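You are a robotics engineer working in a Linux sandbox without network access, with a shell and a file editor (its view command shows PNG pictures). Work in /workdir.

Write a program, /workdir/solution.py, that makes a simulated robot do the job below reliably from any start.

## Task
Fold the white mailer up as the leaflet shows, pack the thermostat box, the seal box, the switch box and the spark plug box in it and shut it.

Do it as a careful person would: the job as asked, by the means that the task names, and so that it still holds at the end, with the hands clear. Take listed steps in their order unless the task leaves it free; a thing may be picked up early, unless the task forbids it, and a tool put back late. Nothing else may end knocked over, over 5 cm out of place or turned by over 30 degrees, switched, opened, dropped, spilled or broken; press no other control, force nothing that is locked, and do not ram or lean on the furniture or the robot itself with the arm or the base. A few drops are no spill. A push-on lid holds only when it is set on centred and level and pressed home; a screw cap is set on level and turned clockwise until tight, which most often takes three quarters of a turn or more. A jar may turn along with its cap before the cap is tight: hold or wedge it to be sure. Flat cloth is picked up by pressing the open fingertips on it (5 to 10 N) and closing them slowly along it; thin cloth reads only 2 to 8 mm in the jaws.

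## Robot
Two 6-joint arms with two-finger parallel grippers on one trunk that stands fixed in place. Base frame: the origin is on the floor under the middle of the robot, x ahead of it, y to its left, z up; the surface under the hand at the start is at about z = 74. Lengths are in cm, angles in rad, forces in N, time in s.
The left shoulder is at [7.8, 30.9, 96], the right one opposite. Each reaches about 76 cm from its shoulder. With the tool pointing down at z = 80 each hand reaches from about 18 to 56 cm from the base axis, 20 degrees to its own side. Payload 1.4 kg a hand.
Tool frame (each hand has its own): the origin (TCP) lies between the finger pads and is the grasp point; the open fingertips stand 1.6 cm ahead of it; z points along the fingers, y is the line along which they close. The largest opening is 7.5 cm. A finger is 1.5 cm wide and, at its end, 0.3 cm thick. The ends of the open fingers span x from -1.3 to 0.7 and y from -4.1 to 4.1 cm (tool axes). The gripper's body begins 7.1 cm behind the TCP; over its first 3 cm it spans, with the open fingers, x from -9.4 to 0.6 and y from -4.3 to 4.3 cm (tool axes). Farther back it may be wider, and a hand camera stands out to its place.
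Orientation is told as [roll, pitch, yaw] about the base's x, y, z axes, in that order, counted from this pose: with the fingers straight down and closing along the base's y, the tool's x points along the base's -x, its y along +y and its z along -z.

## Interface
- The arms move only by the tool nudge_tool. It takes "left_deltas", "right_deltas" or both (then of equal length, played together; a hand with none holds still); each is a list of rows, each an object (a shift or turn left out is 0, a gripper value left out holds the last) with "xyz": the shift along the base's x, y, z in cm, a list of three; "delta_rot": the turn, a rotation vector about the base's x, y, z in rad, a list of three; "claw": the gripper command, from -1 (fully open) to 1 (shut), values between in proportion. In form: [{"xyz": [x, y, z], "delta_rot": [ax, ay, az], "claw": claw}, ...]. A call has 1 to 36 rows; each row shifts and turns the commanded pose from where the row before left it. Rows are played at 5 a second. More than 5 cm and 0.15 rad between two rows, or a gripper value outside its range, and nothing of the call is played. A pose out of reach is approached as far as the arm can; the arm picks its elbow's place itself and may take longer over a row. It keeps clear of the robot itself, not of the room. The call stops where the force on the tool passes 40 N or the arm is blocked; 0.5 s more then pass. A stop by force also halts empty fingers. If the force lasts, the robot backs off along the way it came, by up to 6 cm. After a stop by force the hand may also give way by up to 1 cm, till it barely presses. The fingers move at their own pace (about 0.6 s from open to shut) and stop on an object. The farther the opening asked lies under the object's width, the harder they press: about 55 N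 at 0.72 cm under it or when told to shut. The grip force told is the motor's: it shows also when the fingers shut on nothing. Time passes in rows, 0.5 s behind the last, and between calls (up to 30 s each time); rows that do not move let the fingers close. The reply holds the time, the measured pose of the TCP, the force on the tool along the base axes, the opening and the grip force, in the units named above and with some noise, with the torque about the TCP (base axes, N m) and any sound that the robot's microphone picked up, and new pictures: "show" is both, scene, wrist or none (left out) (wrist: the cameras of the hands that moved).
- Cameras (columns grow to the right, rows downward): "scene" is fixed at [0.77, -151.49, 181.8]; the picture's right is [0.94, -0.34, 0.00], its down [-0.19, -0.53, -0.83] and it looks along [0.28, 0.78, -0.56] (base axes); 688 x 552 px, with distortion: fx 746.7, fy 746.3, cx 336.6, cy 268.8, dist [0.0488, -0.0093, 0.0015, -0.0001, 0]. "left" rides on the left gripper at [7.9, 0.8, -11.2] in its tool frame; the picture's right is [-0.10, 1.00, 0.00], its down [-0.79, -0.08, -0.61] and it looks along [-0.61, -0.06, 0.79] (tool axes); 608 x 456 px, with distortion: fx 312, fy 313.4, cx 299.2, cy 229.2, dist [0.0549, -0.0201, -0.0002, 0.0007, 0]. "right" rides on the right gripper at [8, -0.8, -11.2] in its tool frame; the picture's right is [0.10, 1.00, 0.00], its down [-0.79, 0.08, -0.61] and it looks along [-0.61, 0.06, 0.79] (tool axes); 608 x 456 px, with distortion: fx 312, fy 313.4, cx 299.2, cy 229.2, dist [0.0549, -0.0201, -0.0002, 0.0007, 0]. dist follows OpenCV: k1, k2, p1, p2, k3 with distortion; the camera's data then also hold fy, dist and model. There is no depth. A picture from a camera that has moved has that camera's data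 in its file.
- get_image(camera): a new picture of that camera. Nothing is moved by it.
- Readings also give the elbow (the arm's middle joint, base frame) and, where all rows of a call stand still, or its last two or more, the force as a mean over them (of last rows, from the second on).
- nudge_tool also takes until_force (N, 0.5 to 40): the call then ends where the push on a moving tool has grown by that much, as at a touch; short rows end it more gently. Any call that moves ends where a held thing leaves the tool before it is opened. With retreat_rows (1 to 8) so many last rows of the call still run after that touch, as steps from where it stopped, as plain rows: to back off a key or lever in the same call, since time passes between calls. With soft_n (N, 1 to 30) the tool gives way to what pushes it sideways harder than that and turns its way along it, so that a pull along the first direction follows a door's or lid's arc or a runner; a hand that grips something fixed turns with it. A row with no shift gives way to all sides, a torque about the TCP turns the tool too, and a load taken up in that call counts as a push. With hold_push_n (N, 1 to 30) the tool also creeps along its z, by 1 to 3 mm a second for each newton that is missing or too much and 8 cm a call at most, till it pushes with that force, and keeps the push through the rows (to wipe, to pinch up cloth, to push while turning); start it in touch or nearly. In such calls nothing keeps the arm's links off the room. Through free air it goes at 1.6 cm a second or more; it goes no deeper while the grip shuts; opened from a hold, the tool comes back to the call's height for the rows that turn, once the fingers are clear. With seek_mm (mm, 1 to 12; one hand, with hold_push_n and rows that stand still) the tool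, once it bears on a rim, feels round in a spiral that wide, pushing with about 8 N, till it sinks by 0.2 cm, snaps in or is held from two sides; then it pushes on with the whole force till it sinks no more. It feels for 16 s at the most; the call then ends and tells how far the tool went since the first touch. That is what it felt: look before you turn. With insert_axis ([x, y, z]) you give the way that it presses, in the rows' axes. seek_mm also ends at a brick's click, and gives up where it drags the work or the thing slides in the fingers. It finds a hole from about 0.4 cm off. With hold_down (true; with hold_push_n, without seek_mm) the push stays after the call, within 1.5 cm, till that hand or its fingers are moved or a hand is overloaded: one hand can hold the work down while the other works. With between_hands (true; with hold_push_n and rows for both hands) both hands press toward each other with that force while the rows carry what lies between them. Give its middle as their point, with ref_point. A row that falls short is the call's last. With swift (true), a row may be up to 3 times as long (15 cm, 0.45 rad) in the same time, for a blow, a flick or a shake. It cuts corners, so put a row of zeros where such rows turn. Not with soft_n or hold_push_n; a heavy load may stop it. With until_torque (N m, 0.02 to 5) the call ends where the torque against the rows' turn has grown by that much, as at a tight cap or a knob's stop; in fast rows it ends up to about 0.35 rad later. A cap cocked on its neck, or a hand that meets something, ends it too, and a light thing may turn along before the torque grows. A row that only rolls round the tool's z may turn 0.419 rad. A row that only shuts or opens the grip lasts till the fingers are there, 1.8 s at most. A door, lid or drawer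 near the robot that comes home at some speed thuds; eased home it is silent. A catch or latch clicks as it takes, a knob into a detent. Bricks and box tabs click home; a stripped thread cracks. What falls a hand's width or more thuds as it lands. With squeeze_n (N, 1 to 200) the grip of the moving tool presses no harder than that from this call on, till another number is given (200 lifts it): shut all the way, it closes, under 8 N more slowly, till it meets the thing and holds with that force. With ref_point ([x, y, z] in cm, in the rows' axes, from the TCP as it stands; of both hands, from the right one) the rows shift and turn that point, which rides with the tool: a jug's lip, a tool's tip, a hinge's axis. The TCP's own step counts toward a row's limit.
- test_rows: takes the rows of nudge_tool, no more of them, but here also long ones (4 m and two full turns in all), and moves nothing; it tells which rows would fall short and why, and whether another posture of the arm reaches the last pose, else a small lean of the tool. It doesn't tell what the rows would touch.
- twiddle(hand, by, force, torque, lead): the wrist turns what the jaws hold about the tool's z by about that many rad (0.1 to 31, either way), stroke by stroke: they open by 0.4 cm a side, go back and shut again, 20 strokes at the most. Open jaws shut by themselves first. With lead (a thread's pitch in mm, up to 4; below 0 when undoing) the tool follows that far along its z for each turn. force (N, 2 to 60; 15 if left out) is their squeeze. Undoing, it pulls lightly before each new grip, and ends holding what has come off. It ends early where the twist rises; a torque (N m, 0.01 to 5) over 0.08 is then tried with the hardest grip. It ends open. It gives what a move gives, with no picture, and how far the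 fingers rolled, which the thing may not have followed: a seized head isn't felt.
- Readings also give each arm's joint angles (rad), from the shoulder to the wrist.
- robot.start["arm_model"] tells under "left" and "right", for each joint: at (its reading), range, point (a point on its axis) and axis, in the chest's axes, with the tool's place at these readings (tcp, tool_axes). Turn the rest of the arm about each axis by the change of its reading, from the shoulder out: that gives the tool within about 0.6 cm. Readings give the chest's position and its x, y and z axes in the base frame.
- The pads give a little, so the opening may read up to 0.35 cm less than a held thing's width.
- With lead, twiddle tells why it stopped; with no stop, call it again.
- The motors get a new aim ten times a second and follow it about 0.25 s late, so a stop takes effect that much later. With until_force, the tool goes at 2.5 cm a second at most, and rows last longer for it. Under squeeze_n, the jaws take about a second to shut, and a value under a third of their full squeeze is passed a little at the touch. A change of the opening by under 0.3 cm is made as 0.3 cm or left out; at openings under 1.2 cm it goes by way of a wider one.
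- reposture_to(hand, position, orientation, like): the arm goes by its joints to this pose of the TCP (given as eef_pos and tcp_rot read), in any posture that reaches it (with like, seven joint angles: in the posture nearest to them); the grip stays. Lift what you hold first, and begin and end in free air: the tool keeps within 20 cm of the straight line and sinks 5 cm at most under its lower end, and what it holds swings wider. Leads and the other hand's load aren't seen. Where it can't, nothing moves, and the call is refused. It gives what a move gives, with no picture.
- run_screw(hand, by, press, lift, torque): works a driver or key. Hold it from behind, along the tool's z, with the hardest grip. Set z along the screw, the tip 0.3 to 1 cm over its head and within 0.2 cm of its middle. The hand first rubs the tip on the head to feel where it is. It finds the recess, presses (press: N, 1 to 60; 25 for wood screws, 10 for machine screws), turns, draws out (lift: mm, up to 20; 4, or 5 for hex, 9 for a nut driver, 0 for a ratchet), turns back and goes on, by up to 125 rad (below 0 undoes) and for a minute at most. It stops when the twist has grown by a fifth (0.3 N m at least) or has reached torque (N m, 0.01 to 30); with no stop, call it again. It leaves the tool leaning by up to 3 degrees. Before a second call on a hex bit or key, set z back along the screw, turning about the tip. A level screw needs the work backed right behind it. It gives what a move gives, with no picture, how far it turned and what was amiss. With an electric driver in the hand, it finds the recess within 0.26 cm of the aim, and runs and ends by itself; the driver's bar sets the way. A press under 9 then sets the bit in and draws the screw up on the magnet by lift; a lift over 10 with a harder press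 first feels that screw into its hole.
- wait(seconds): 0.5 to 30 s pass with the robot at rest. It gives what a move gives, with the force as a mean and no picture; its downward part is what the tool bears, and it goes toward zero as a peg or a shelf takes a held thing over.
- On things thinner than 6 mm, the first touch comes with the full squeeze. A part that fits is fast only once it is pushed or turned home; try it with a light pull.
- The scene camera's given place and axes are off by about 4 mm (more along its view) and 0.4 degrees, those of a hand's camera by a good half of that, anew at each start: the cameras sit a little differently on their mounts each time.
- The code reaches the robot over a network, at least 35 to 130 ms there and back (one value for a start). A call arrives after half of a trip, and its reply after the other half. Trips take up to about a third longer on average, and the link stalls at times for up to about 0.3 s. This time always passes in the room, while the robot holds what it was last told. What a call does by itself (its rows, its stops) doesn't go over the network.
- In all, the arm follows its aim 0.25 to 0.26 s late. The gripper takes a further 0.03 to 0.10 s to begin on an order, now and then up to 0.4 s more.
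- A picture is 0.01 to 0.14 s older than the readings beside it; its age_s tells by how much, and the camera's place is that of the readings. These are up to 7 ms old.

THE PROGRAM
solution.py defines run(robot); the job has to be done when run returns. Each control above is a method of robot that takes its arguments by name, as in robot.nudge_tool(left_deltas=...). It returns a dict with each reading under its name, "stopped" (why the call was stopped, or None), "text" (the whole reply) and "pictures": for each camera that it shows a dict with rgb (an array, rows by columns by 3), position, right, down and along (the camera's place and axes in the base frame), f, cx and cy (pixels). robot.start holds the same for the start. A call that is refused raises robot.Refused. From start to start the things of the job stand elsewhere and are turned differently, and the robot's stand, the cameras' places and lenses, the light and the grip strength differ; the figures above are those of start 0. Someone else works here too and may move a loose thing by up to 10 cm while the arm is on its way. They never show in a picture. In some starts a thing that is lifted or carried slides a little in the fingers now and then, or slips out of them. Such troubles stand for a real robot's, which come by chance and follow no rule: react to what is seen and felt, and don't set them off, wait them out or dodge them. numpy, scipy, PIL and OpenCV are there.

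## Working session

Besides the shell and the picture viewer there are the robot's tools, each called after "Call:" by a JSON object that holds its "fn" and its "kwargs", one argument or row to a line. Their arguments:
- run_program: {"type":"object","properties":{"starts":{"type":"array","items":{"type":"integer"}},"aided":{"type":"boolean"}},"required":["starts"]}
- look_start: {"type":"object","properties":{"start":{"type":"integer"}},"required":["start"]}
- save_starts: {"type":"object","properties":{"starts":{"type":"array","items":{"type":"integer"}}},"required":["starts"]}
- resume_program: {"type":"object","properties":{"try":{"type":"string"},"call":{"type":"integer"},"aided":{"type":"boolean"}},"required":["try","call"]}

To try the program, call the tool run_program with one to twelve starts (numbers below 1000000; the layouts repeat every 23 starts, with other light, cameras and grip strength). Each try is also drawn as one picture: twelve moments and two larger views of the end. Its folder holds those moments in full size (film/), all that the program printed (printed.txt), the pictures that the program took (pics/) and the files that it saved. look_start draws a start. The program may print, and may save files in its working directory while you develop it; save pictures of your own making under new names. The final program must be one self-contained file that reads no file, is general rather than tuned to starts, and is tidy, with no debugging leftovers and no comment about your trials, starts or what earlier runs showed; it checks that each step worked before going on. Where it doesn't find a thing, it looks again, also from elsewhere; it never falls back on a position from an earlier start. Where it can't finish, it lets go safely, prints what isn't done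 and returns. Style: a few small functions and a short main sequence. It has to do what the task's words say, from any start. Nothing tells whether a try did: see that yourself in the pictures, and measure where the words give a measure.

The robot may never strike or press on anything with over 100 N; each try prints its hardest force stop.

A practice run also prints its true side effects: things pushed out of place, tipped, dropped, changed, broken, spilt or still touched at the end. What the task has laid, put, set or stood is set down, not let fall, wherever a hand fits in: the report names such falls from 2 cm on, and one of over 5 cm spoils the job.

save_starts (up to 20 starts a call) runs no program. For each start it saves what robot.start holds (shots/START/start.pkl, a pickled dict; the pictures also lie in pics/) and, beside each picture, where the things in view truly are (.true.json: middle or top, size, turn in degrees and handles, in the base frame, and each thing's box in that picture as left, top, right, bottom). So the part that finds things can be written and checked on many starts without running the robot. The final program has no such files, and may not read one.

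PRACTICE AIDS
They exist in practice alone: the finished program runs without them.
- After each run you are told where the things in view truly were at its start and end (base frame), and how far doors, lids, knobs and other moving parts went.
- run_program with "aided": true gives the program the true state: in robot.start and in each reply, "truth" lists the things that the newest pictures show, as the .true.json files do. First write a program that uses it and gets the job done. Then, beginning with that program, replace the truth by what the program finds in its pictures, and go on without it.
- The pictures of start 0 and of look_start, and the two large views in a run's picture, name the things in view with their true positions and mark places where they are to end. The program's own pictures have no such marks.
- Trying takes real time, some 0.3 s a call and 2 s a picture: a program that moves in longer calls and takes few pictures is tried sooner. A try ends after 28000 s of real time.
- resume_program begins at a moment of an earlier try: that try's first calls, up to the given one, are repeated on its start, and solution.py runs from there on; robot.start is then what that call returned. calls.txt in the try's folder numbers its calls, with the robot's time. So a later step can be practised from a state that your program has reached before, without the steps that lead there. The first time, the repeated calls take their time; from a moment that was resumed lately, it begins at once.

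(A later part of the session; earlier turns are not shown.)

View /workdir/runs/056_start14/film.png

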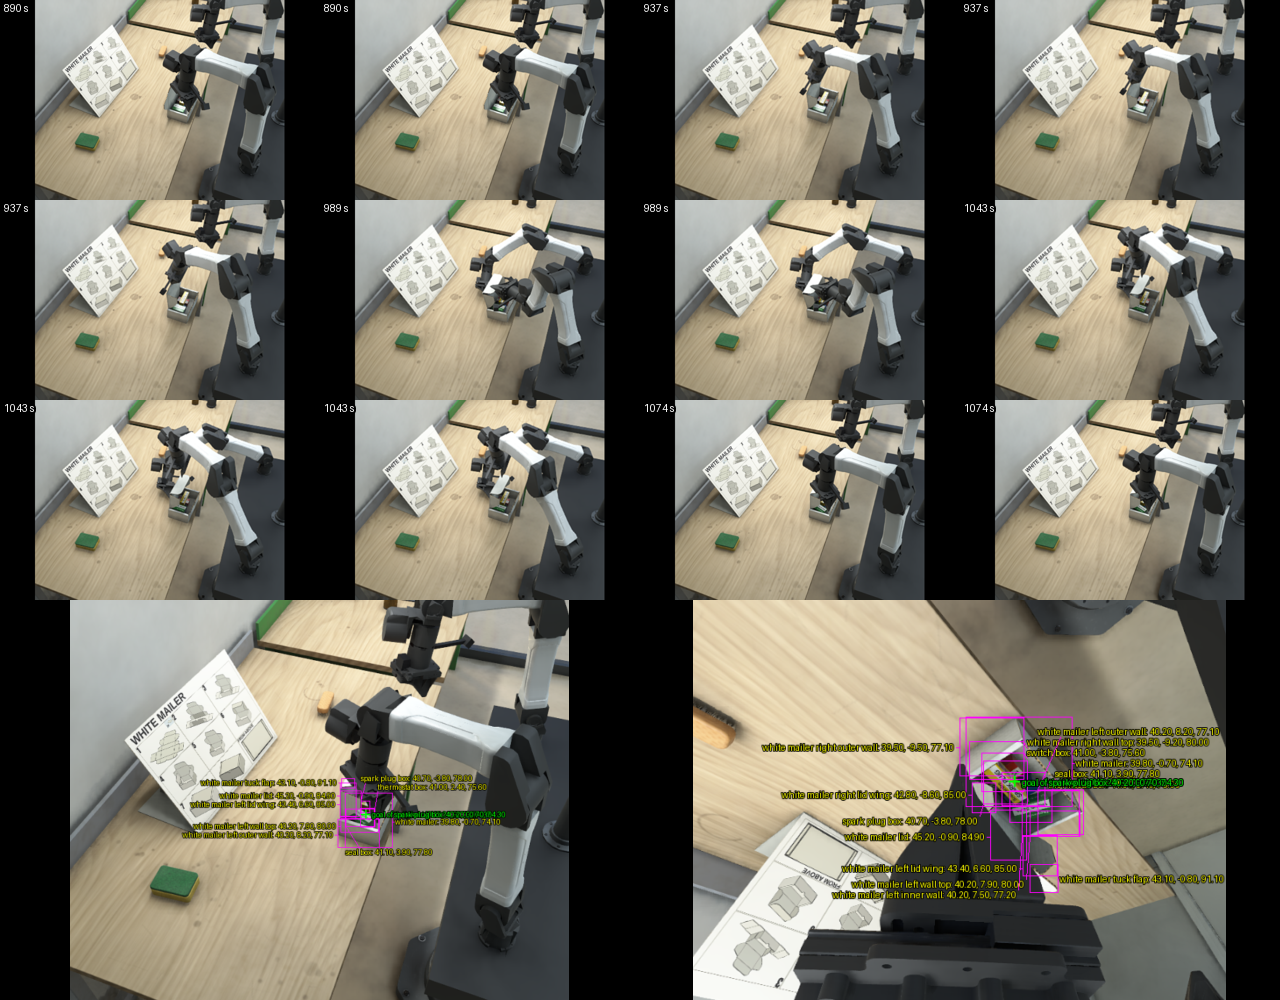

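```bash
cd /workdir && cat src/5_fold.py
```

```text
# ---------------------------------------------------------------- folding the walls

def arms_of(bot, direction):
    """The arm on the side to which a direction points, and the other one."""
    return bot.arms if direction[1] > 0 else bot.arms[::-1]


def peel(bot, mailer, flap):
    """Raise a flat flap's edge: one pad presses behind the crease, the other draws the edge to it."""
    arm = arms_of(bot, mailer.pose[:3, 1])[0]
    y, way, length, inside = (-5.15, 1, 5.7, 1.05) if flap == 'front' else (20.91, -1, 5.19, 1.3)

    def at(slope, width, z=0, press=0, **options):
        C = mailer.pose @ frame([-3, y, 0], Rz(90 * way))
        R = Ry(slope - 2.3) @ aim(0, 0, -90 * way)
        return Step(C, V(inside, 0, THICK + z), R, V(0, 0, -press), width, way, **options)

    lift = [V(inside, 0, 0) + polar(angle, length) for angle in np.linspace(5, 45, 9)]
    lift = [(np.arctan2(z, x) / D, np.hypot(x, z)) for x, _, z in lift]
    for squeeze in (15, 12, 18, 15):
        approach(bot, mailer, arm, lambda: at(10 * way, OPEN, 6.5))
        bot.move(arm, at(0, OPEN, 2.5), at(0, OPEN, 1.5), speed=6, free=True)
        bot.settle(arm)
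        bot.move(arm, at(0, OPEN), at(0, OPEN, 0, 23, rows=3, twist=(0, -20, 0)), speed=2)
        bot.move(arm, at(0, inside + length, 0, 23, twist=(0, -20, 0), ask=0), rest=4, squeeze_n=squeeze)
        bot.move(arm, *[at(*pose, 0, 23, twist=(0, 30, 0), ask=length - 1.2) for pose in lift], speed=8, rest=0)
        held, slope = arm.opening > length - 0.8, lift[-1][0]
        bot.wait(2 if held else 0.5)
        bot.move(arm, at(slope, OPEN, 0, 23), at(slope, OPEN), at(slope, OPEN, 5), speed=8, rest=0, squeeze_n=200)
        mailer.touched(0.7)
        mailer.expect({flap: 18 if held else 6}, 6)
        if held:
            return
    raise Stuck(f'the edge of the {flap} flap does not come up')


def sweep(bot, arm, C, tool, radius, start, end, load, most):
    """Push a flap round its crease C and hold it there; the push grows while the fingertip lags."""
    goal, at, arm.load = start, start, load
    for _ in range(16):
        last, goal = goal, min(end, max(goal, at + 28))
        bot.move(arm, *[Step(C, polar(t, radius) - polar(t + 90, 0.45), tool(t),
                             along=polar(t + 90 - (last - at) / 2, 1 / radius))
                        for t in np.linspace(last, goal, 4)[1:]], speed=8, rest=0)
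        x, _, z = tf(inv(C), arm.tip(arm.q)[:3, 3])
        at = wrap(np.arctan2(z, x) / D - 90) + 90 + np.arctan2(0.45, radius) / D
        if at > end - 2.5:
            break
        normal = C[:3, :3] @ polar(at + 90, 1)
        stiffness = radius ** 2 / (normal @ arm.compliance() @ normal)
        arm.load = np.clip(arm.load + 0.7 * (goal - at) * D * stiffness, 0, most)
    bot.wait(3)


def slide_under(bot, mailer, arm, name, shift, R, edge):
    """Bring the shut fingertips along the table under a raised edge; returns the crease's frame."""
    def C():
        return mailer.crease(name) @ frame([0, shift, 0])

    approach(bot, mailer, arm, lambda: Step(C(), V(edge + 3.2, 0, 7), R, w=0))
    bot.move(arm, Step(C(), V(edge + 1.7, 0, 1), R), Step(C(), V(edge + 1.2, 0, 0.35), R), speed=8, free=True)
    bot.move(arm, Step(C(), V(edge - 1.1, 0, 0.35), R))
    return C()


def fold_back(bot, mailer):
    """Lift the lid by its tuck flap, reach under it and fold the back wall."""
    arm, holder = arms_of(bot, mailer.pose[:3, 1])
    flat = mailer.angle['back'] < 35
    for flap in ('front', 'tuck'):
        if flat and mailer.angle[flap] < 11:
            peel(bot, mailer, flap)

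    def hold(z, push=(0, 0, 0)):
        return Step(mailer.pose, V(0, -2.8, THICK + z), aim(80, 54, -90), push, w=0, rows=3)

    def tool(t):
        return aim(193, np.interp(t, (90, 150), (58, 42)), 90)

    go_home(bot, arm)
    approach(bot, mailer, holder, lambda: hold(7))
    bot.move(holder, hold(1), hold(0), hold(0, (0, 4, -21)), speed=5)
    C = mailer.crease('back')
    if flat:
        C = slide_under(bot, mailer, arm, 'back', 0, tool(0), 20.9)
        path = [*zip(np.linspace(5, 92, 12), np.linspace(19.8, 18.4, 12)), (75, 19), (55, 19.5), (35, 18)]
        bot.move(arm, *[Step(C, polar(*point), tool(0)) for point in path], speed=12, rest=0)
    else:
        bot.travel({arm: Step(C, V(24, 0, 7), tool(0), w=0)})
    bot.move(arm, Step(C, polar(12, 12), tool(0)), Step(C, V(4.7, 0, 0.8), tool(0)), speed=12)
    sweep(bot, arm, C, tool, 4.6, 30, 163, 14, 80)
    bot.move(arm, *[Step(C, polar(t, 5), tool(t)) for t in (150, 130, 110, 90, 65)],
             Step(C, V(14, 0, 3), tool(0)), Step(C, V(22, 0, 14), tool(0)), speed=9, rest=0)
    rise(bot, [holder], 10)
    mailer.touched()
    mailer.expect({'back': 90, 'lid': 0, 'tuck': 15, '+back ear': -28, '-back ear': -28}, 8)
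    mailer.expect({'+wing': 0, '-wing': 0}, 3)
    look(bot, mailer, 'back')
    return mailer.angle['back'] > 78


def fold_front(bot, mailer):
    holder, arm = arms_of(bot, mailer.pose[:3, 1])
    if mailer.angle['front'] < 11:
        peel(bot, mailer, 'front')

    def hold(x, y, z, push=(0, 0, 0)):
        return Step(mailer.pose, V(x, y, z), aim(-5, 25, 5), push, w=0, rows=3)

    def tool(t):
        return aim(168, np.interp(t, (60, 150), (60, 55)), -90)

    approach(bot, mailer, holder, lambda: hold(-4, -2, 26))
    bot.move(holder, hold(-2.5, 0, 7), hold(-1, 1.3, 1.3), speed=12, free=True)
    bot.move(holder, hold(-1, 1.3, THICK), hold(-1, 1.3, THICK, (0, -3, -16)))
    C = slide_under(bot, mailer, arm, 'front', 1.5, tool(0), 5.7)
    sweep(bot, arm, C, tool, 4.6, 15, 150, 12, 80)
    bot.move(arm, *[Step(C, polar(t, 5), tool(t)) for t in (130, 110, 90, 65)],
             Step(C, V(9, 0, 12), tool(0)), speed=8, rest=0)
    bot.move(holder, here(holder), hold(-2.5, 0, 7), hold(-4, -2, 26), speed=12, rest=0)
    mailer.touched()
    mailer.expect({'front': 85, '+front ear': -8, '-front ear': -8}, 8)
    look(bot, mailer, 'front')
    return 70 < mailer.angle['front'] < 110


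def front_grip(pose, z=0, **options):
    return Step(pose, V(-4, -5.15, 3.1 + z), aim(0, 28), **options)


def wall_grip(pose, y=-1, z=2.2, **options):
    return Step(pose, V(8.49, y, z), Rx(30) @ aim(180, 0, -90), **options)


def take_front(bot, mailer, arm):
    """Grip the front wall, turn the tray's front to the robot and press it on the table."""
    def wall():
        return mailer.pose @ frame([0, -4.5 * np.cos(mailer.angle['front'] * D), 0])

    approach(bot, mailer, arm, lambda: front_grip(wall(), 20, w=4))
    bot.move(arm, front_grip(wall(), 5), speed=12, free=True)
    bot.move(arm, front_grip(wall()), speed=6)
    bot.grip(arm, 0, squeeze=40)
    if not 0.1 < arm.opening < 0.6:
        raise Stuck('the front wall is not in the fingers')
    start, end = planar(*mailer.place), planar(*TRAY)
    poses = [between(start, end, share) @ mailer.mirror for share in np.linspace(0, 1, 7)]
    bot.move(arm, *[front_grip(pose, 0.3) for pose in poses], speed=12)
    bot.move(arm, front_grip(poses[-1]), front_grip(poses[-1], push=(0, 0, -16), rows=3), speed=5)
    mailer.touched(1, TRAY)
    mailer.expect({'front': 90}, 2)


def leave_front(bot, mailer, arm):
    bot.move(arm, here(arm), rest=0)
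    bot.grip(arm, 3)
    bot.move(arm, front_grip(mailer.pose @ frame([-2, 0, 0]), 5),
             front_grip(mailer.pose @ frame([-10, -2, 0]), 12), speed=12, rest=0)


def take_wall(bot, mailer, arm):
    """Grip the finished wall on the -x side and press it on the table."""
    def side():
        return mailer.pose @ MIRROR

    approach(bot, mailer, arm, lambda: wall_grip(side() @ frame([5, 0, 0]), -4, 12, w=3.4))
    bot.move(arm, wall_grip(side(), -2, 7.5), wall_grip(side()), speed=8, free=True)
    bot.grip(arm, 0, squeeze=40)
    if not 0.6 < arm.opening < 1.3:
        raise Stuck('the side wall is not in the fingers')
    bot.move(arm, wall_grip(side(), push=(0, 0, -15), rows=3))
    mailer.touched(0.4)


def leave_wall(bot, pose, arm):
    bot.move(arm, here(arm), rest=0)
    bot.grip(arm, 2.6)
    bot.move(arm, wall_grip(pose, -2.5, 8), wall_grip(pose @ frame([5, 0, 0]), -5, 13), speed=10, rest=0)


def backstop(mailer, arm, y=5.9, x=0, z=3):
    """The shut fingertips behind the back wall, coming from this arm's side."""
    side = WORLD if mailer.pose[:3, 0] @ arm.own[:3, 1] < 0 else MIRROR
    return Step(mailer.pose @ side, V(x, y, z), aim(195, 55, -90), w=0)


def brace(bot, mailer, arm, x=0, y=5.9):
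    bot.travel({arm: backstop(mailer, arm, 6.8, 16, 6)})
    bot.move(arm, backstop(mailer, arm, 7, 9), backstop(mailer, arm, 7, x + 1), backstop(mailer, arm, y, x), speed=10)


def unbrace(bot, mailer, arm):
    bot.move(arm, backstop(mailer, arm, 7, 6), backstop(mailer, arm, 6.8, 15, 7), speed=10, rest=0)


def fold_in(bot, mailer, arm, flap, y, axes, start, end):
    """Fold an ear or a wing in from the +x side; axes gives the tool's in the mailer's frame."""
    def C():
        return mailer.crease(flap) @ frame([0, y, 0])

    def tool(t):
        return C()[:3, :3].T @ mailer.pose[:3, :3] @ axes(np.clip(t / 90, 0, 1))

    approach(bot, mailer, arm, lambda: Step(C(), polar(start, 4.1) + V(7, 0, 0), tool(0), w=0))
    bot.move(arm, Step(C(), polar(start, 4.1), tool(0)), speed=8, free=True)
    sweep(bot, arm, C(), tool, 3.7, start, end, 3, 25)
    bot.move(arm, *[Step(C(), polar(t, 3.8), tool(t)) for t in (125, 100, 70)],
             Step(C(), V(9, 0, 4.5), tool(70)), speed=9, rest=0)
    mailer.expect({flap: 87}, 6)


def fold_ears(bot, mailer, arm):
    for flap, y, axes in (('+front ear', -8.2, lambda share: aim(180, 55)),
                          ('+back ear', 8.2, lambda share: aim(168 - 30 * share, 55, 14 - 10 * share))):
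        if mailer.angle[flap] < 65:
            fold_in(bot, mailer, arm, flap, y, axes, min(mailer.angle[flap], -5) - 22, 152)
    path = [Step(mailer.pose, V(x, 0, z), aim(180, 55), w=4) for x, z in ((14, 5), (11.5, 2.8), (7.6, 2.8), (12, 3.5))]
    bot.move(arm, *path, speed=9, rest=0)


def roll(bot, mailer, arm, holder, tip):
    """Roll the +x side flap over the ears; the holder tips the tray to let a finger under it."""
    def C():
        return mailer.crease('+outer') @ frame([0, -1, 0])

    def tool(lean, tilt):
        return Rx(tilt) @ aim(180, lean, -90)

    def at(p, lean, width, push=(0, 0, 0), tilt=30):
        return Step(C(), p, tool(lean, tilt), push, w=width, finger=1)

    low = tool(58, 12)
    approach(bot, mailer, arm, lambda: Step(C(), V(17, 0, 7), low, w=0))
    rest, tipped = here(holder), mailer.pose @ tip @ inv(mailer.pose) @ here(holder).T
    pressing = here(holder, push=(0, 0, -17), rows=3)
    bot.move(holder, rest, Step(WORLD, tipped[:3, 3], tipped[:3, :3]), speed=6)
    bot.move(arm, Step(C(), V(15, 0, 1.2), low), Step(C(), V(10.6, 0, 0.8), low), speed=7, free=True)
    bot.both({holder: [rest, pressing], arm: [Step(C(), V(10.6, 0, 2.5), low)]}, speed=5)
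    bot.move(arm, *[at(polar(t, 10.4 - 2.5 * u) - polar(t + 90, 0.4), 58 - 28 * u, 3.4 * u * u, polar(t + 90, 1), 12 + 18 * u)
                    for u, t in zip(np.linspace(0, 1, 6), np.linspace(25, 92, 6))], speed=10, rest=0)
    bot.move(arm, *[at(V(0, 0, 5.81) + polar(t, 2.1) - polar(t + 90, 0.35), 43 - t / 7, 3.3, polar(t + 90, 3.5))
                    for t in (110, 130, 150, 170, 185, 195)], speed=4, rest=0)
    bot.move(arm, at(V(-2.6, 0, 4), 10, 3.3, (1, 0, -3)), at(V(-2.8, 0, 2.4), 3, 3.3, (1, 0, -1)),
             at(V(-3, 0, 1.1), 0, 3.3), speed=4, rest=0)
    bot.move(arm, at(V(-2.3, 0, 1.1), 0, 2.5), at(V(-0.8, 0, 1.1), 0, 0.8), speed=2, rest=0, squeeze_n=35)
    bot.grip(arm, 0, squeeze=35)


def seat(bot, mailer, arm):
    """Stroke the rolled wall down in a light grip until its tab clicks."""
    for squeeze, press in ((7, 14), (7, 18), (12, 22), (7, 18), (16, 24), (12, 22)):
        bot.grip(arm, 1.5)
        bot.move(arm, wall_grip(mailer.pose, z=2.8), rest=0)
        bot.grip(arm, 0.9 - squeeze / 60, squeeze)
        bot.wait(0.5)
        bot.move(arm, wall_grip(mailer.pose, push=(0, 0, -press), rows=4))
        bot.move(arm, wall_grip(mailer.pose, z=1.8), rest=0)
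        if 'click' in bot.heard:
            return True
    return False


def fold_side(bot, mailer):
    """Ears in and wall rolled on the +x side, holding the front wall or the finished side."""
    first = mailer.angle['-outer'] < 70
    holder, arm = arms_of(bot, -(planar(*TRAY) @ mailer.mirror)[:3, 0])
    (take_front if first else take_wall)(bot, mailer, holder)
    mailer.update(bot.view(arm))
    fold_ears(bot, mailer, arm)
    if first:
        brace(bot, mailer, arm, 6, 5.2)
        unbrace(bot, mailer, arm)
    bot.heard = ''
    roll(bot, mailer, arm, holder, about((-8.8, 5.15, 0), Rx(-5) @ Ry(-5)) if first else
         about((-8.8, 0, 0), Ry(-7.5)) @ frame([0, 0, 0.3]))
    seated = seat(bot, mailer, arm)
    leave_wall(bot, mailer.pose, arm)
    if first:
        leave_front(bot, mailer, holder)
    else:
        leave_wall(bot, mailer.pose @ MIRROR, holder)
    mailer.touched()
    mailer.expect({'+outer': 90, '+top': 83, '+inner': 97, '+front ear': 90, '+back ear': 90, 'back': 89}, 2)
    look(bot, mailer, '+outer')
    return seated and mailer.angle['+outer'] > 80
```

```bash
cd /workdir && cat src/3_see.py src/4_room.py
```

```text
# ---------------------------------------------------------------- seeing

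def turning(axis, point):
    """How a unit turn moves [x, y, z, 1]."""
    K = np.cross(np.eye(3), axis)
    return np.c_[K, -K @ point]


def sliding(axis):
    return np.c_[np.zeros((3, 3)), axis]


def rim(faces, eye, spacing):
    """Points on the silhouette of convex faces, the outward normals there and each one's face."""
    points, normals, owners, cones = [], [], [], []
    for k, face in enumerate(faces):
        ends = np.roll(face, -1, 0)
        inward = np.cross(face - eye, ends - eye)
        inward *= np.sign(inward[0] @ (face.mean(0) - eye)) / np.linalg.norm(inward, axis=1)[:, None]
        counts = np.rint(np.linalg.norm(ends - face, axis=1) / spacing).astype(int)
        shares = np.concatenate([(np.arange(n) + 0.5) / max(n, 1) for n in counts])[:, None]
        points.append(np.repeat(face, counts, 0) + shares * np.repeat(ends - face, counts, 0))
        normals.append(-np.repeat(inward, counts, 0))
        owners.append(np.full(len(shares), k))
        cones.append(inward)
    points, normals, owners = map(np.concatenate, (points, normals, owners))

    def covered(P):
        return np.any([((P - eye) @ cone.T > 0).all(1) for cone in cones], 0)

    keep = covered(points - 0.25 * normals) & ~covered(points + 0.25 * normals)
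    return points[keep], normals[keep], owners[keep]


class View:
    """A hand camera's picture as two tints, counted from the table's, with the hands blanked out."""

    def __init__(self, arm, picture):
        self.arm, self.q, self.terms = arm, arm.q, arm.error_terms(arm.q)
        self.f = picture['f']
        self.lens = V(picture['f'], picture['fy']), V(picture['cx'], picture['cy']), picture['dist']
        rgb = cv2.GaussianBlur(np.asarray(picture['rgb'], np.float32), (0, 0), 0.8)
        r, g, b = rgb.transpose(2, 0, 1)
        blue, green, light = (b - r) / (b + r + 10), (2 * g - r - b) / (2 * g + r + b + 20), rgb.max(2)
        height, width = self.shape = light.shape
        gripper = np.percentile(light[-height // 15:, width // 3:-width // 3], 95)
        dark = (light < min(1.3 * gripper, 0.6 * np.median(light[:height // 2]))) & (blue < 0.15) & (abs(green) < 0.09)
        dark = cv2.morphologyEx(dark.astype(np.uint8), cv2.MORPH_OPEN, np.ones((5, 5)))
        hidden = cv2.dilate(dark, np.ones((7, 7))) > 0
        self.locate(arm.errors)
        if arm.table_tint is None:
            table = self.table(35, 65, 50) & ~hidden
            table &= blue < np.percentile(blue[table], 15) + 0.03
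            arm.table_tint = np.median(blue[table]), np.median(green[table])
        self.blue = np.where(hidden, np.nan, blue - arm.table_tint[0]).astype(np.float32)
        self.green = green - arm.table_tint[1]
        printed = cv2.dilate(np.uint8((self.blue > 0.33) | (abs(self.green) > 0.08)), np.ones((7, 7))) > 0
        self.card = np.where(printed, np.nan, np.clip((self.blue - 0.01) / 0.11, -0.1, 1.2))
        self.stuff = np.clip((np.hypot(self.blue - 0.01, 1.3 * self.green) - 0.03) / 0.09, 0, 1)

    def locate(self, errors, wobble=np.zeros(6)):
        """Place the camera; returns how each error would move what it sees."""
        T, points, axes = self.arm.chain(self.q + (errors[:3] * self.terms).sum(0))
        shift = (errors[3] + wobble) * V(0.1, 0.1, 0.1, 0.001, 0.001, 0.001)
        self.pose = T @ self.arm.mount @ frame(shift[:3], rotation(shift[3:]))
        self.eye = self.pose[:3, 3]
        joints = np.array([turning(axis, point) for axis, point in zip(axes, points)])
        mount = [0.1 * sliding(axis) for axis in self.pose[:3, :3].T]
        mount += [0.001 * turning(axis, self.eye) for axis in self.pose[:3, :3].T]
        return -np.concatenate([*(self.terms[:, :, None, None] * joints), mount])

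    def pixels(self, points):
        focal, centre, (k1, k2, p1, p2, _) = self.lens
        P = tf(inv(self.pose), points)
        x, y = np.moveaxis(np.clip(P[..., :2] / np.maximum(P[..., 2:], 1e-3), -1.5, 1.5), -1, 0)
        rr = x * x + y * y
        gain = 1 + k1 * rr + k2 * rr * rr
        u = centre[0] + focal[0] * (x * gain + 2 * p1 * x * y + p2 * (rr + 2 * x * x))
        v = centre[1] + focal[1] * (y * gain + 2 * p2 * x * y + p1 * (rr + 2 * y * y))
        return np.stack([u, v], -1).astype(np.float32)

    def sample(self, image, points):
        """The image's values at an array of rows of points; nan where they are not seen."""
        return cv2.remap(image, self.pixels(points), None, cv2.INTER_LINEAR,
                         borderMode=cv2.BORDER_CONSTANT, borderValue=np.nan)

    def cover(self, faces):
        mask = np.zeros(self.shape, np.uint8)
        for face in faces:
            cv2.fillConvexPoly(mask, np.rint(self.pixels(face)).astype(np.int32), 1)
        return mask > 0

    def table(self, near, far, side):
        return self.cover([V([x, y, TABLE], [x + 10, y, TABLE], [x + 10, y + 20, TABLE], [x, y + 20, TABLE])
                           for x in range(near, far, 10) for y in range(-side, side, 20)])

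    def agreement(self, faces):
        """How much more card than table these faces cover, in square cm at 40 cm."""
        card = self.card[self.cover(faces) & self.table(20, 80, 70)]
        return np.nansum(np.clip(2 * card - 1, -1, 1)) * (40 / self.f) ** 2

    def ground(self, pixel, height):
        """The point at a height over the table that a pixel shows."""
        focal, centre, distortion = self.lens
        x, y = cv2.undistortPoints(((pixel - centre) / focal)[None], np.eye(3), V(*distortion)).ravel()
        ray = self.pose[:3, :3] @ V(x, y, 1)
        return self.eye + ray * (TABLE + height - self.eye[2]) / min(ray[2], -1e-3)

    def outline(self, faces, spacing):
        """The part of a silhouette that stands against the table or the floor."""
        points, normals, owners = rim(faces, self.eye, spacing)
        rays = points - self.eye
        behind = self.eye + rays * (TABLE - self.eye[2]) / np.minimum(rays[:, 2:], -1e-3)
        keep = (behind[:, 0] < 80) & (np.abs(behind[:, 1]) < 70)
        return points[keep], normals[keep], owners[keep]

    def search(self, image, shape, place, reach, step, turns, spacing):
        """The score and the place (x, y, yaw) at which a shape's outline best parts the image."""
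        line = np.arange(-round(reach / step), round(reach / step) + 1) * step
        shifts = np.array([(x, y, 0) for x in line for y in line])
        best = 0.0, place
        for turn in turns:
            points, normals, _ = self.outline(shape(place + V(0, 0, turn), self.eye), spacing)
            if len(points):
                points, across = points + shifts[:, None], max(0.8 * step, 0.2) * normals
                contrast = self.sample(image, points - across) - self.sample(image, points + across)
                scores = np.nansum(contrast, 1) / (0.5 * np.isfinite(contrast).sum(1) + 0.5 * len(normals))
                scores *= 1 - 0.05 * np.linalg.norm(shifts, axis=1) / reach - 0.02 * abs(turn) / max(turns)
                k = scores.argmax()
                if scores[k] > best[0]:
                    best = scores[k], place + shifts[k] + V(0, 0, turn)
        return best

    def edges(self, points, across, reach):
        """How many steps along across the card ends, whether it does, and whether that is in view."""
        steps = np.arange(-int(reach.max()) - 3, int(reach.max()) + 4)
        card = self.sample(self.card, points[:, None] + steps[:, None] * across[:, None])
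        drop, steps = card[:, :-4] - card[:, 4:], steps[2:-2]
        seen = np.isfinite(drop[:, len(steps) // 2])
        drop, far = np.nan_to_num(drop), np.abs(steps) / reach[:, None]
        k = np.clip((drop * (1 - 0.4 * far ** 2) * (far <= 1)).argmax(1), 1, len(steps) - 2)
        before, peak, after = (drop[np.arange(len(k)), k + i] for i in (-1, 0, 1))
        fine = np.clip(0.5 * (after - before) / np.maximum(2 * peak - before - after, 1e-3), -1, 1)
        return steps[k] + fine, seen & (peak > 0.2) & (np.minimum(before, after) > 0), seen


class Mailer:
    """The mailer's place and crease angles, estimated together with the errors of both arms.

    The frame is mirrored as needed, so that the side being worked on is the +x side.
    """

    ERRORS = np.r_[np.zeros(6), 0, 0.7, 0.9, 4, 1.5, 0, np.full(6, -1.3), np.zeros(6)]
    SPREAD = np.r_[15, 15, 15, 20, 20, 40, 0.01, 0.6, 0.7, 3, 2, 2, np.full(6, 1.2), 2, 2, 2, 4, 4, 4]
    WOBBLE = V(0.5, 0.5, 0.5, 1.5, 1.5, 1.5)
    PLACE, ANGLES = slice(48, 51), slice(51, -6)

    def __init__(self, arms):
        self.arms, self.mirror = arms, WORLD
        self.angle, self.doubt = dict.fromkeys(FLAPS, 0.0), dict.fromkeys(FLAPS, 0.2)
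        self.cov = np.diag(np.r_[self.SPREAD, self.SPREAD, 100, 100, 100] ** 2)
        self.adopt(np.r_[self.ERRORS, self.ERRORS, 45, 0, 0])

    def adopt(self, state):
        self.state = state[:51]
        for arm, errors in zip(self.arms, state[:48].reshape(2, 4, 6)):
            arm.errors = errors

    @property
    def place(self):
        return self.state[self.PLACE]

    @property
    def pose(self):
        return planar(*self.place) @ self.mirror

    def crease(self, name):
        return self.pose @ crease(name, folded(self.angle))

    def face(self, direction):
        """Let the frame's +x point this way."""
        if self.pose[:3, 0] @ direction < 0:
            self.mirror, swap = self.mirror @ MIRROR, str.maketrans('+-', '-+')
            self.angle, self.doubt = ({name: table[name.translate(swap)] for name in FLAPS}
                                      for table in (self.angle, self.doubt))

    def expect(self, angles, doubt=5):
        self.angle.update(angles)
        self.doubt.update(dict.fromkeys(angles, doubt))

    def touched(self, shift=0.5, place=None):
        """Allow for a push by so many cm, or towards a new place."""
        self.cov[self.PLACE, self.PLACE] += np.diag(V(shift, shift, 5 * shift) ** 2)
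        if place is not None:
            self.state[self.PLACE] = place

    def faces(self, place, eye, angles=None):
        """Of each panel, the side that is turned to the eye."""
        pose, faces = planar(*place) @ self.mirror, []
        for name, T in folded(angles or self.angle).items():
            z = THICK * (tf(inv(pose @ T), eye)[2] > THICK / 2)
            faces.append(tf(pose @ T, [(x, y, z) for x, y in PANELS[name][3]]))
        return faces

    def motions(self, view, state):
        """Place the camera; returns how each unknown would move the panels in its view."""
        index = self.arms.index(view.arm)
        camera = view.locate(state[:48].reshape(2, 4, 6)[index], state[-6:])
        pose = planar(*state[self.PLACE]) @ self.mirror
        places = folded(dict(zip(FLAPS, state[self.ANGLES])))
        creases = [pose @ crease(name, places) for name in FLAPS]
        return np.concatenate([
            camera * (index == 0), camera * (index == 1),
            [sliding(V(1, 0, 0)), sliding(V(0, 1, 0)), turning(V(0, 0, D), pose[:3, 3])],
            [turning(np.cross(C[:3, 0], C[:3, 2]) * D, C[:3, 3]) for C in creases], camera[-6:]])

    def fit(self, view, place, cov):
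        """Fit the outline, from this place on: the share of it that is found, the state and its covariance."""
        doubts = V(*(self.doubt[name] for name in FLAPS))
        prior = np.r_[self.state, [self.angle[name] for name in FLAPS], np.zeros(6)]
        known = np.linalg.inv(block_diag(cov, np.diag(np.r_[doubts, self.WOBBLE] ** 2)))
        moves = np.array([[panel in carried_by(name) for name in FLAPS] for panel in PANELS])
        state = prior.copy()
        state[self.PLACE] = place
        for radius in (14, 12, 10, 8, 6, 5, 4, 3, 3, 3):
            motions = self.motions(view, state)
            faces = self.faces(state[self.PLACE], view.eye, dict(zip(FLAPS, state[self.ANGLES])))
            points, normals, owners = view.outline(faces, 0.4)
            if len(points) < 40:
                return 0, None, None
            unit = np.maximum(np.linalg.norm(points - view.eye, axis=1) / view.f, 0.07)[:, None]
            J = np.einsum('ni,kij,nj->nk', normals / unit, motions, np.c_[points, np.ones(len(points))])
            J[:, self.ANGLES] *= moves[owners]
            loose = np.linalg.norm(J[:, self.ANGLES] * doubts, axis=1)
            reach = np.minimum(radius + loose * (radius - 3) / 6, 40)
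            offsets, found, seen = view.edges(points, normals * unit, reach)
            weighted = J.T * (found / (1 + (3 * offsets / reach) ** 2) / 2 ** 2)
            information = known + weighted @ J
            state = state + np.linalg.solve(information, weighted @ offsets - known @ (state - prior))
        share = (found & (np.abs(offsets) < 2)).sum() / (seen.sum() + 20)
        return share, state, np.linalg.inv(information)

    def update(self, view):
        """Correct the estimate by a view; looks farther round if the mailer is not where it was."""
        share, state, cov = self.fit(view, self.place, self.cov)
        if share < 0.6:
            view.locate(view.arm.errors)
            lost = self.cov[48, 48] > 20 ** 2
            reach, turns = (26, range(-180, 181, 10)) if lost else (12, range(-30, 31, 6))
            place = view.search(view.card, self.faces, self.place, reach, 2, turns, 1.2)[1]
            place = view.search(view.card, self.faces, place, 2, 0.7, range(-8, 9, 2), 1.0)[1]
            far = self.fit(view, place, self.cov + np.diag(np.r_[np.zeros(48), 1e3, 1e3, 1e5]))
            if far[0] > max(share + 0.12, 0.5):
                share, state, cov = far
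        if share < 0.4:
            return False
        self.adopt(state)
        self.cov = cov[:51, :51]
        self.angle = dict(zip(FLAPS, state[self.ANGLES]))
        return True

    def missing(self, view):
        """Whether the view shows bare table where the mailer should be."""
        view.locate(view.arm.errors)
        card = view.card[view.cover(self.faces(self.place, view.eye)) & view.table(20, 80, 70)]
        return np.sum(card < 0.12) > 0.12 * np.isfinite(card).sum()

    def judge(self, views, flap):
        """Give up the expected angle of a flap if another one agrees clearly better with the views."""
        def score(angle):
            return sum(view.agreement(self.faces(self.place, view.eye, self.angle | {flap: angle})) for view in views)

        scores = {angle: score(angle) for angle in range(-30, 121, 10)}
        best = max(scores, key=scores.get)
        better = scores[best] > score(self.angle[flap]) + 6
        if better:
            self.expect({flap: best}, 8)
        return better

    def see(self, views, flaps=()):
        found = any([self.update(view) for view in views])
        if any([self.judge(views, flap) for flap in flaps]):
            found = any([self.update(view) for view in views])
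        return found


class Box:
    """One of the things to pack: length, width and height, its tint, and its place (x, y, yaw)."""

    def __init__(self, name, size, tinted, spot, lean=38):
        self.name, self.size, self.tinted, self.spot, self.lean = name, V(*size), tinted, spot, lean
        self.radius, self.place = np.hypot(*size[:2]) / 2, V(0, 0, 0)
        self.period = 90 if size[0] - size[1] < 0.5 else 180  # the turn after which it looks the same

    def faces(self, place, eye=None):
        corners = [(x, y, z) for x in (-0.5, 0.5) for y in (-0.5, 0.5) for z in (0, 1)]
        corners = tf(planar(*place), corners * self.size)
        sides = (0, 1, 3, 2), (4, 5, 7, 6), (0, 1, 5, 4), (2, 3, 7, 6), (1, 3, 7, 5)
        return [corners[list(side)] for side in sides]

    def patches(self, view, height):
        """Middles of the patches of this box's tint, at a height over the table."""
        mask = cv2.morphologyEx(self.tinted(view.blue, view.green).astype(np.uint8), cv2.MORPH_CLOSE, np.ones((9, 9)))
        _, _, stats, middles = cv2.connectedComponentsWithStats(mask)
        return [view.ground(middle, height) for middle, area in zip(middles[1:], stats[1:, 4]) if area > 60]

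    def find(self, views):
        """Take the place on the table where the box's outline fits best, if it fits anywhere."""
        best = 0.62, None
        for view in views:
            view.locate(view.arm.errors)
            for x, y, _ in self.patches(view, 0.7 * self.size[2]):
                if 15 < x < 76 and abs(y) < 62:
                    _, place = view.search(view.stuff, self.faces, V(x, y, 0), 2.5, 0.5, range(-90, 91, 10), 0.6)
                    found = view.search(view.stuff, self.faces, place, 0.6, 0.12, range(-8, 9, 2), 0.3)
                    best = max(best, found, key=lambda pair: pair[0])
        if best[1] is None:
            return False
        self.place = best[1] + V(0, 0, self.period * round((self.place[2] - best[1][2]) / self.period))
        return True


# ---------------------------------------------------------------- finding things and making room

HOME = (34, -22, 25), aim(40, 5)
LOOKOUTS = [HOME, ((32, -16, 28), aim(10, 12)), ((42, -28, 24), aim(80, 0) @ Rx(8))]
SIDE_VIEWS = [((28, -36, 23), aim(-5, 0)), ((38, -22, 23), aim(-35, 0))]
CALIBRATION = [((33, -14, 20), aim(30, 0)), ((42, -16, 18), aim(100, 0)), ((40, -25, 14), aim(90, 45)),
               ((38, -14, 12), aim(90, 55, -90)), ((36, -8, 12), aim(0, 30)), ((36, -8, 14), aim(90, 28)),
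               ((34, -6, 20), aim(-30, 0))]
WORK_ZONES = [(18, 70, -18, 18), (29, 51, -38, 38), (33, 49, 0, 46)]  # x and y ranges, the lid towards +y
TRAY = V(40.5, 0, -90)


def lookout(arm, pose=HOME):
    return Step(arm.own, *pose, w=0)


def go_home(bot, *arms):
    bot.travel({arm: lookout(arm) for arm in arms or bot.arms})


def rise(bot, arms, height):
    """Take the load off and lift the fingertips straight up to a height."""
    starts = {arm: here(arm) for arm in arms}
    for arm in arms:
        arm.bias = np.zeros(6)
    bot.both({arm: [step, lifted(step, max(0, TABLE + height - step.T[2, 3]))]
              for arm, step in starts.items()}, speed=11, rest=0)


def look(bot, mailer, *flaps):
    """See where the mailer is, and how these flaps stand; from elsewhere too, if need be."""
    for pose in LOOKOUTS:
        bot.travel({arm: lookout(arm, pose) for arm in bot.arms})
        views = [bot.view(arm) for arm in bot.arms]
        if mailer.see(views, flaps):
            return views
        mailer.touched(30)
    raise Stuck('the mailer is not to be seen')


def approach(bot, mailer, arm, hover):
    """Go to the pose that hover gives, and again if the mailer is then seen elsewhere."""
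    for _ in range(3):
        step = hover()
        bot.travel({arm: step})
        mailer.touched(0.1)
        view = bot.view(arm)
        if not mailer.update(view) and mailer.missing(view):
            break
        if gap(step.T, hover().T)[0] < 1.5:
            return
    raise Stuck('the mailer is not where it was')


def survey(bot, mailer):
    """See the flat blank from many poses, which calibrates the arms."""
    look(bot, mailer)
    for arm in bot.arms:
        for pose in CALIBRATION:
            bot.travel({arm: lookout(arm, pose)})
            mailer.update(bot.view(arm))
        go_home(bot, arm)


def scan(bot, arms, poses):
    views = []
    for pose in poses:
        bot.travel({arm: lookout(arm, pose) for arm in arms})
        views += [bot.view(arm) for arm in arms]
    return views


def find(bot, boxes):
    """Find these boxes on the table; returns the views that it took."""
    views = scan(bot, bot.arms, SIDE_VIEWS)
    if not all([box.find(views) for box in boxes]):
        views += scan(bot, bot.arms, LOOKOUTS)
        for box in boxes:
            if not box.find(views):
                raise Stuck(f'the {box.name} is not to be seen')
    return views


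def nearest_arm(bot, box):
    return bot.left if box.place[1] > 0 else bot.right


def box_grip(place, R, z=0.8, **options):
    return Step(planar(*place), V(0, 0, z), R, **options)


def reaches(arm, mailer, place, R):
    """Whether the arm gets to a box here, with its camera clear of the trunk and of a standing lid."""
    x, y, _ = tf(box_grip(place, R).T, [9, 0, -13.5])
    return (x > 19.5 and (abs(y) > 18 or mailer.angle['back'] < 35)
            and all(arm.solve(box_grip(place, R, z).T) is not None for z in (0.8, 9.5)))


def grasps(arm, mailer, box, leans, period):
    """Tool axes, in the box's frame, with which the arm can take it."""
    headings = sorted(range(0, 360, period), key=lambda heading: abs(wrap(box.place[2] + heading - arm.bearing(box.place))))
    holds = [aim(heading, lean) for lean in leans for heading in headings]
    return [R for R in holds if reaches(arm, mailer, box.place, R)]


def pick(bot, arm, box, R):
    """Take a box with these tool axes in its frame, and lift it a little."""
    hover, width = box_grip(box.place, R, 9, w=OPEN), box.size @ np.abs(R[:, 1])
    bot.travel({arm: hover})
    if not box.find([bot.view(arm)]) or np.any(V(*gap(hover.T, box_grip(box.place, R, 9).T)) > (2.5, 0.3)):
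        return False
    bot.move(arm, box_grip(box.place, R, 5, w=width + 2.6), box_grip(box.place, R), speed=7, free=True)
    bot.grip(arm, 0, squeeze=10)
    if abs(arm.opening - width) > 0.8:
        raise Stuck(f'the {box.name} is not in the fingers')
    arm.taken_at = box_grip(box.place, R)
    rise(bot, [arm], 5)
    return True


def release(bot, arm, by=1.1):
    arm.taken_at = None
    bot.grip(arm, min(OPEN, arm.opening + by))


def set_down(bot, arm, grip):
    bot.travel({arm: lifted(grip, 4.2)}, speed=14)
    bot.move(arm, lifted(grip, -0.05), speed=5)
    release(bot, arm, 2.6)
    rise(bot, [arm], 9)


def work_place(mailer):
    """The flat blank is worked on with the lid to that side which is nearer."""
    side = np.sign(np.cos(mailer.place[2] * D))
    return V(39.5, 3 * side, mailer.place[2] + wrap(90 - 90 * side - mailer.place[2]))


def on_the_way(mailer, point, margin):
    """Whether the blank passes within margin of a point as it is slid to its place."""
    for share in np.linspace(0, 1, 12):
        place = mailer.place + share * (work_place(mailer) - mailer.place)
        x, y, _ = tf(inv(planar(*place)), [*point[:2], TABLE])
        if any(cv2.pointPolygonTest(np.float32(outline), (x, y), True) > -margin
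               for *_, outline in PANELS.values()):
            return True
    return False


def in_work_zone(mailer, point, margin):
    x, y = point[0], point[1] * np.sign(work_place(mailer)[1])
    return any(x0 - margin < x < x1 + margin and y0 - margin < y < y1 + margin for x0, x1, y0, y1 in WORK_ZONES)


def clear_radius(views, point):
    """How far round a point the table is seen to be bare."""
    radii = np.arange(0, 12.0, 0.5)
    rings = np.array([[[point[0] + r * np.cos(t), point[1] + r * np.sin(t), TABLE]
                       for t in np.arange(48) * np.pi / 24] for r in radii])
    bare = np.any([view.sample(view.stuff, rings) < 0.5 for view in views], 0)
    return radii[np.argmax(np.r_[bare.mean(1)[:-1] < 0.97, True])]


def park(bot, mailer, box, views, dislike):
    """Set a box down on a bare spot that is little disliked, turned so that it can be packed."""
    arm, spots = nearest_arm(bot, box), []
    for x in range(37, 64, 2):
        for y in range(-47, -14, 2):
            p = tf(arm.own, [x, y, 0])
            room = clear_radius(views, p) - box.radius
            if room > 1.2:
                spots.append((dislike(p) - min(room, 3) + x / 4, V(p[0], p[1], arm.bearing(p))))
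    holds = grasps(arm, mailer, box, (25, 40, 10, -5), 90 if box.size[0] < 6.5 else 180)
    for _, spot in sorted(spots, key=lambda spot: spot[0]):
        for R, turn in itertools.product(holds, (0, 180, 25, -25, 155, -155)):
            if (reaches(arm, mailer, spot + V(0, 0, turn), R)
                    and reaches(arm, mailer, spot, aim(wrap(2 * turn) / 2, box.lean))):
                if pick(bot, arm, box, R):
                    box.place = spot + V(0, 0, turn)
                    set_down(bot, arm, box_grip(box.place, R))
                return
    raise Stuck(f'there is no room for the {box.name}')


def make_room(bot, mailer, boxes, sliding):
    """Park the boxes that are in the way of the sliding blank, or else of the folding hands."""
    def dislike(box, p, margin):
        return (100 * on_the_way(mailer, p, box.radius + margin)
                + 20 * in_work_zone(mailer, p, box.radius + margin - 2))

    for _ in range(8):
        views = find(bot, boxes)
        box = next((box for box in boxes if dislike(box, box.place, 1) > 50 * sliding), None)
        if box is None:
            return
        park(bot, mailer, box, views, lambda p: dislike(box, p, 2))
    raise Stuck('the boxes are in the way')


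def drag(bot, mailer, place):
    """Slide the flat blank under the shut fingertips of both hands."""
    start, end = planar(*mailer.place), planar(*place)
    across = between(start, end, 0.5)[1, :3]
    spots = {arm: way * min(12.5, 9.3 / max(-way[1], 0.01)) + V(0, 0, THICK)
             for arm, way in zip(bot.arms, (across, -across))}

    def at(arm, share, z=0, press=0, pull=0):
        p, ahead = (tf(between(start, end, s), spots[arm]) for s in (share, share + 0.01))
        lean = np.clip((np.linalg.norm((p - arm.points[0])[:2]) - 36) * 1.3, 5, 42)
        push = pull * (ahead - p) / np.linalg.norm(ahead - p) - V(0, 0, press)
        return Step(WORLD, p + V(0, 0, z), aim(arm.bearing(p), lean, -arm.bearing(p)), push, w=0)

    bot.travel({arm: at(arm, 0, 7) for arm in spots})
    mailer.see([bot.view(arm) for arm in spots])
    if np.linalg.norm(start[:2, 3] - mailer.place[:2]) < 2:
        bot.both({arm: [at(arm, 0, 1), at(arm, 0), at(arm, 0, 0, 13)] for arm in spots}, speed=7, rest=0)
        for shares in (np.linspace(0, 0.9, 10), [1], [1]):
            bot.firmly({arm: [at(arm, share, 0, 13, 7) for share in shares] for arm in spots}, most=6, speed=7)
        rise(bot, bot.arms, 8)
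        mailer.touched(3, place)


def position(bot, mailer, boxes):
    """Bring the blank to where both hands reach all of its flaps, with the boxes out of their way."""
    make_room(bot, mailer, boxes, sliding=True)
    for _ in range(7):
        look(bot, mailer)
        change = work_place(mailer) - mailer.place
        if np.all(np.abs(change) < (1.5, 2, 7)):
            make_room(bot, mailer, boxes, sliding=False)
            mailer.face(V(1, 0, 0))
            return
        drag(bot, mailer, mailer.place + change * min(1.05, 55 / (abs(change[2]) + 1)))
    raise Stuck('the blank does not slide to its place')
```

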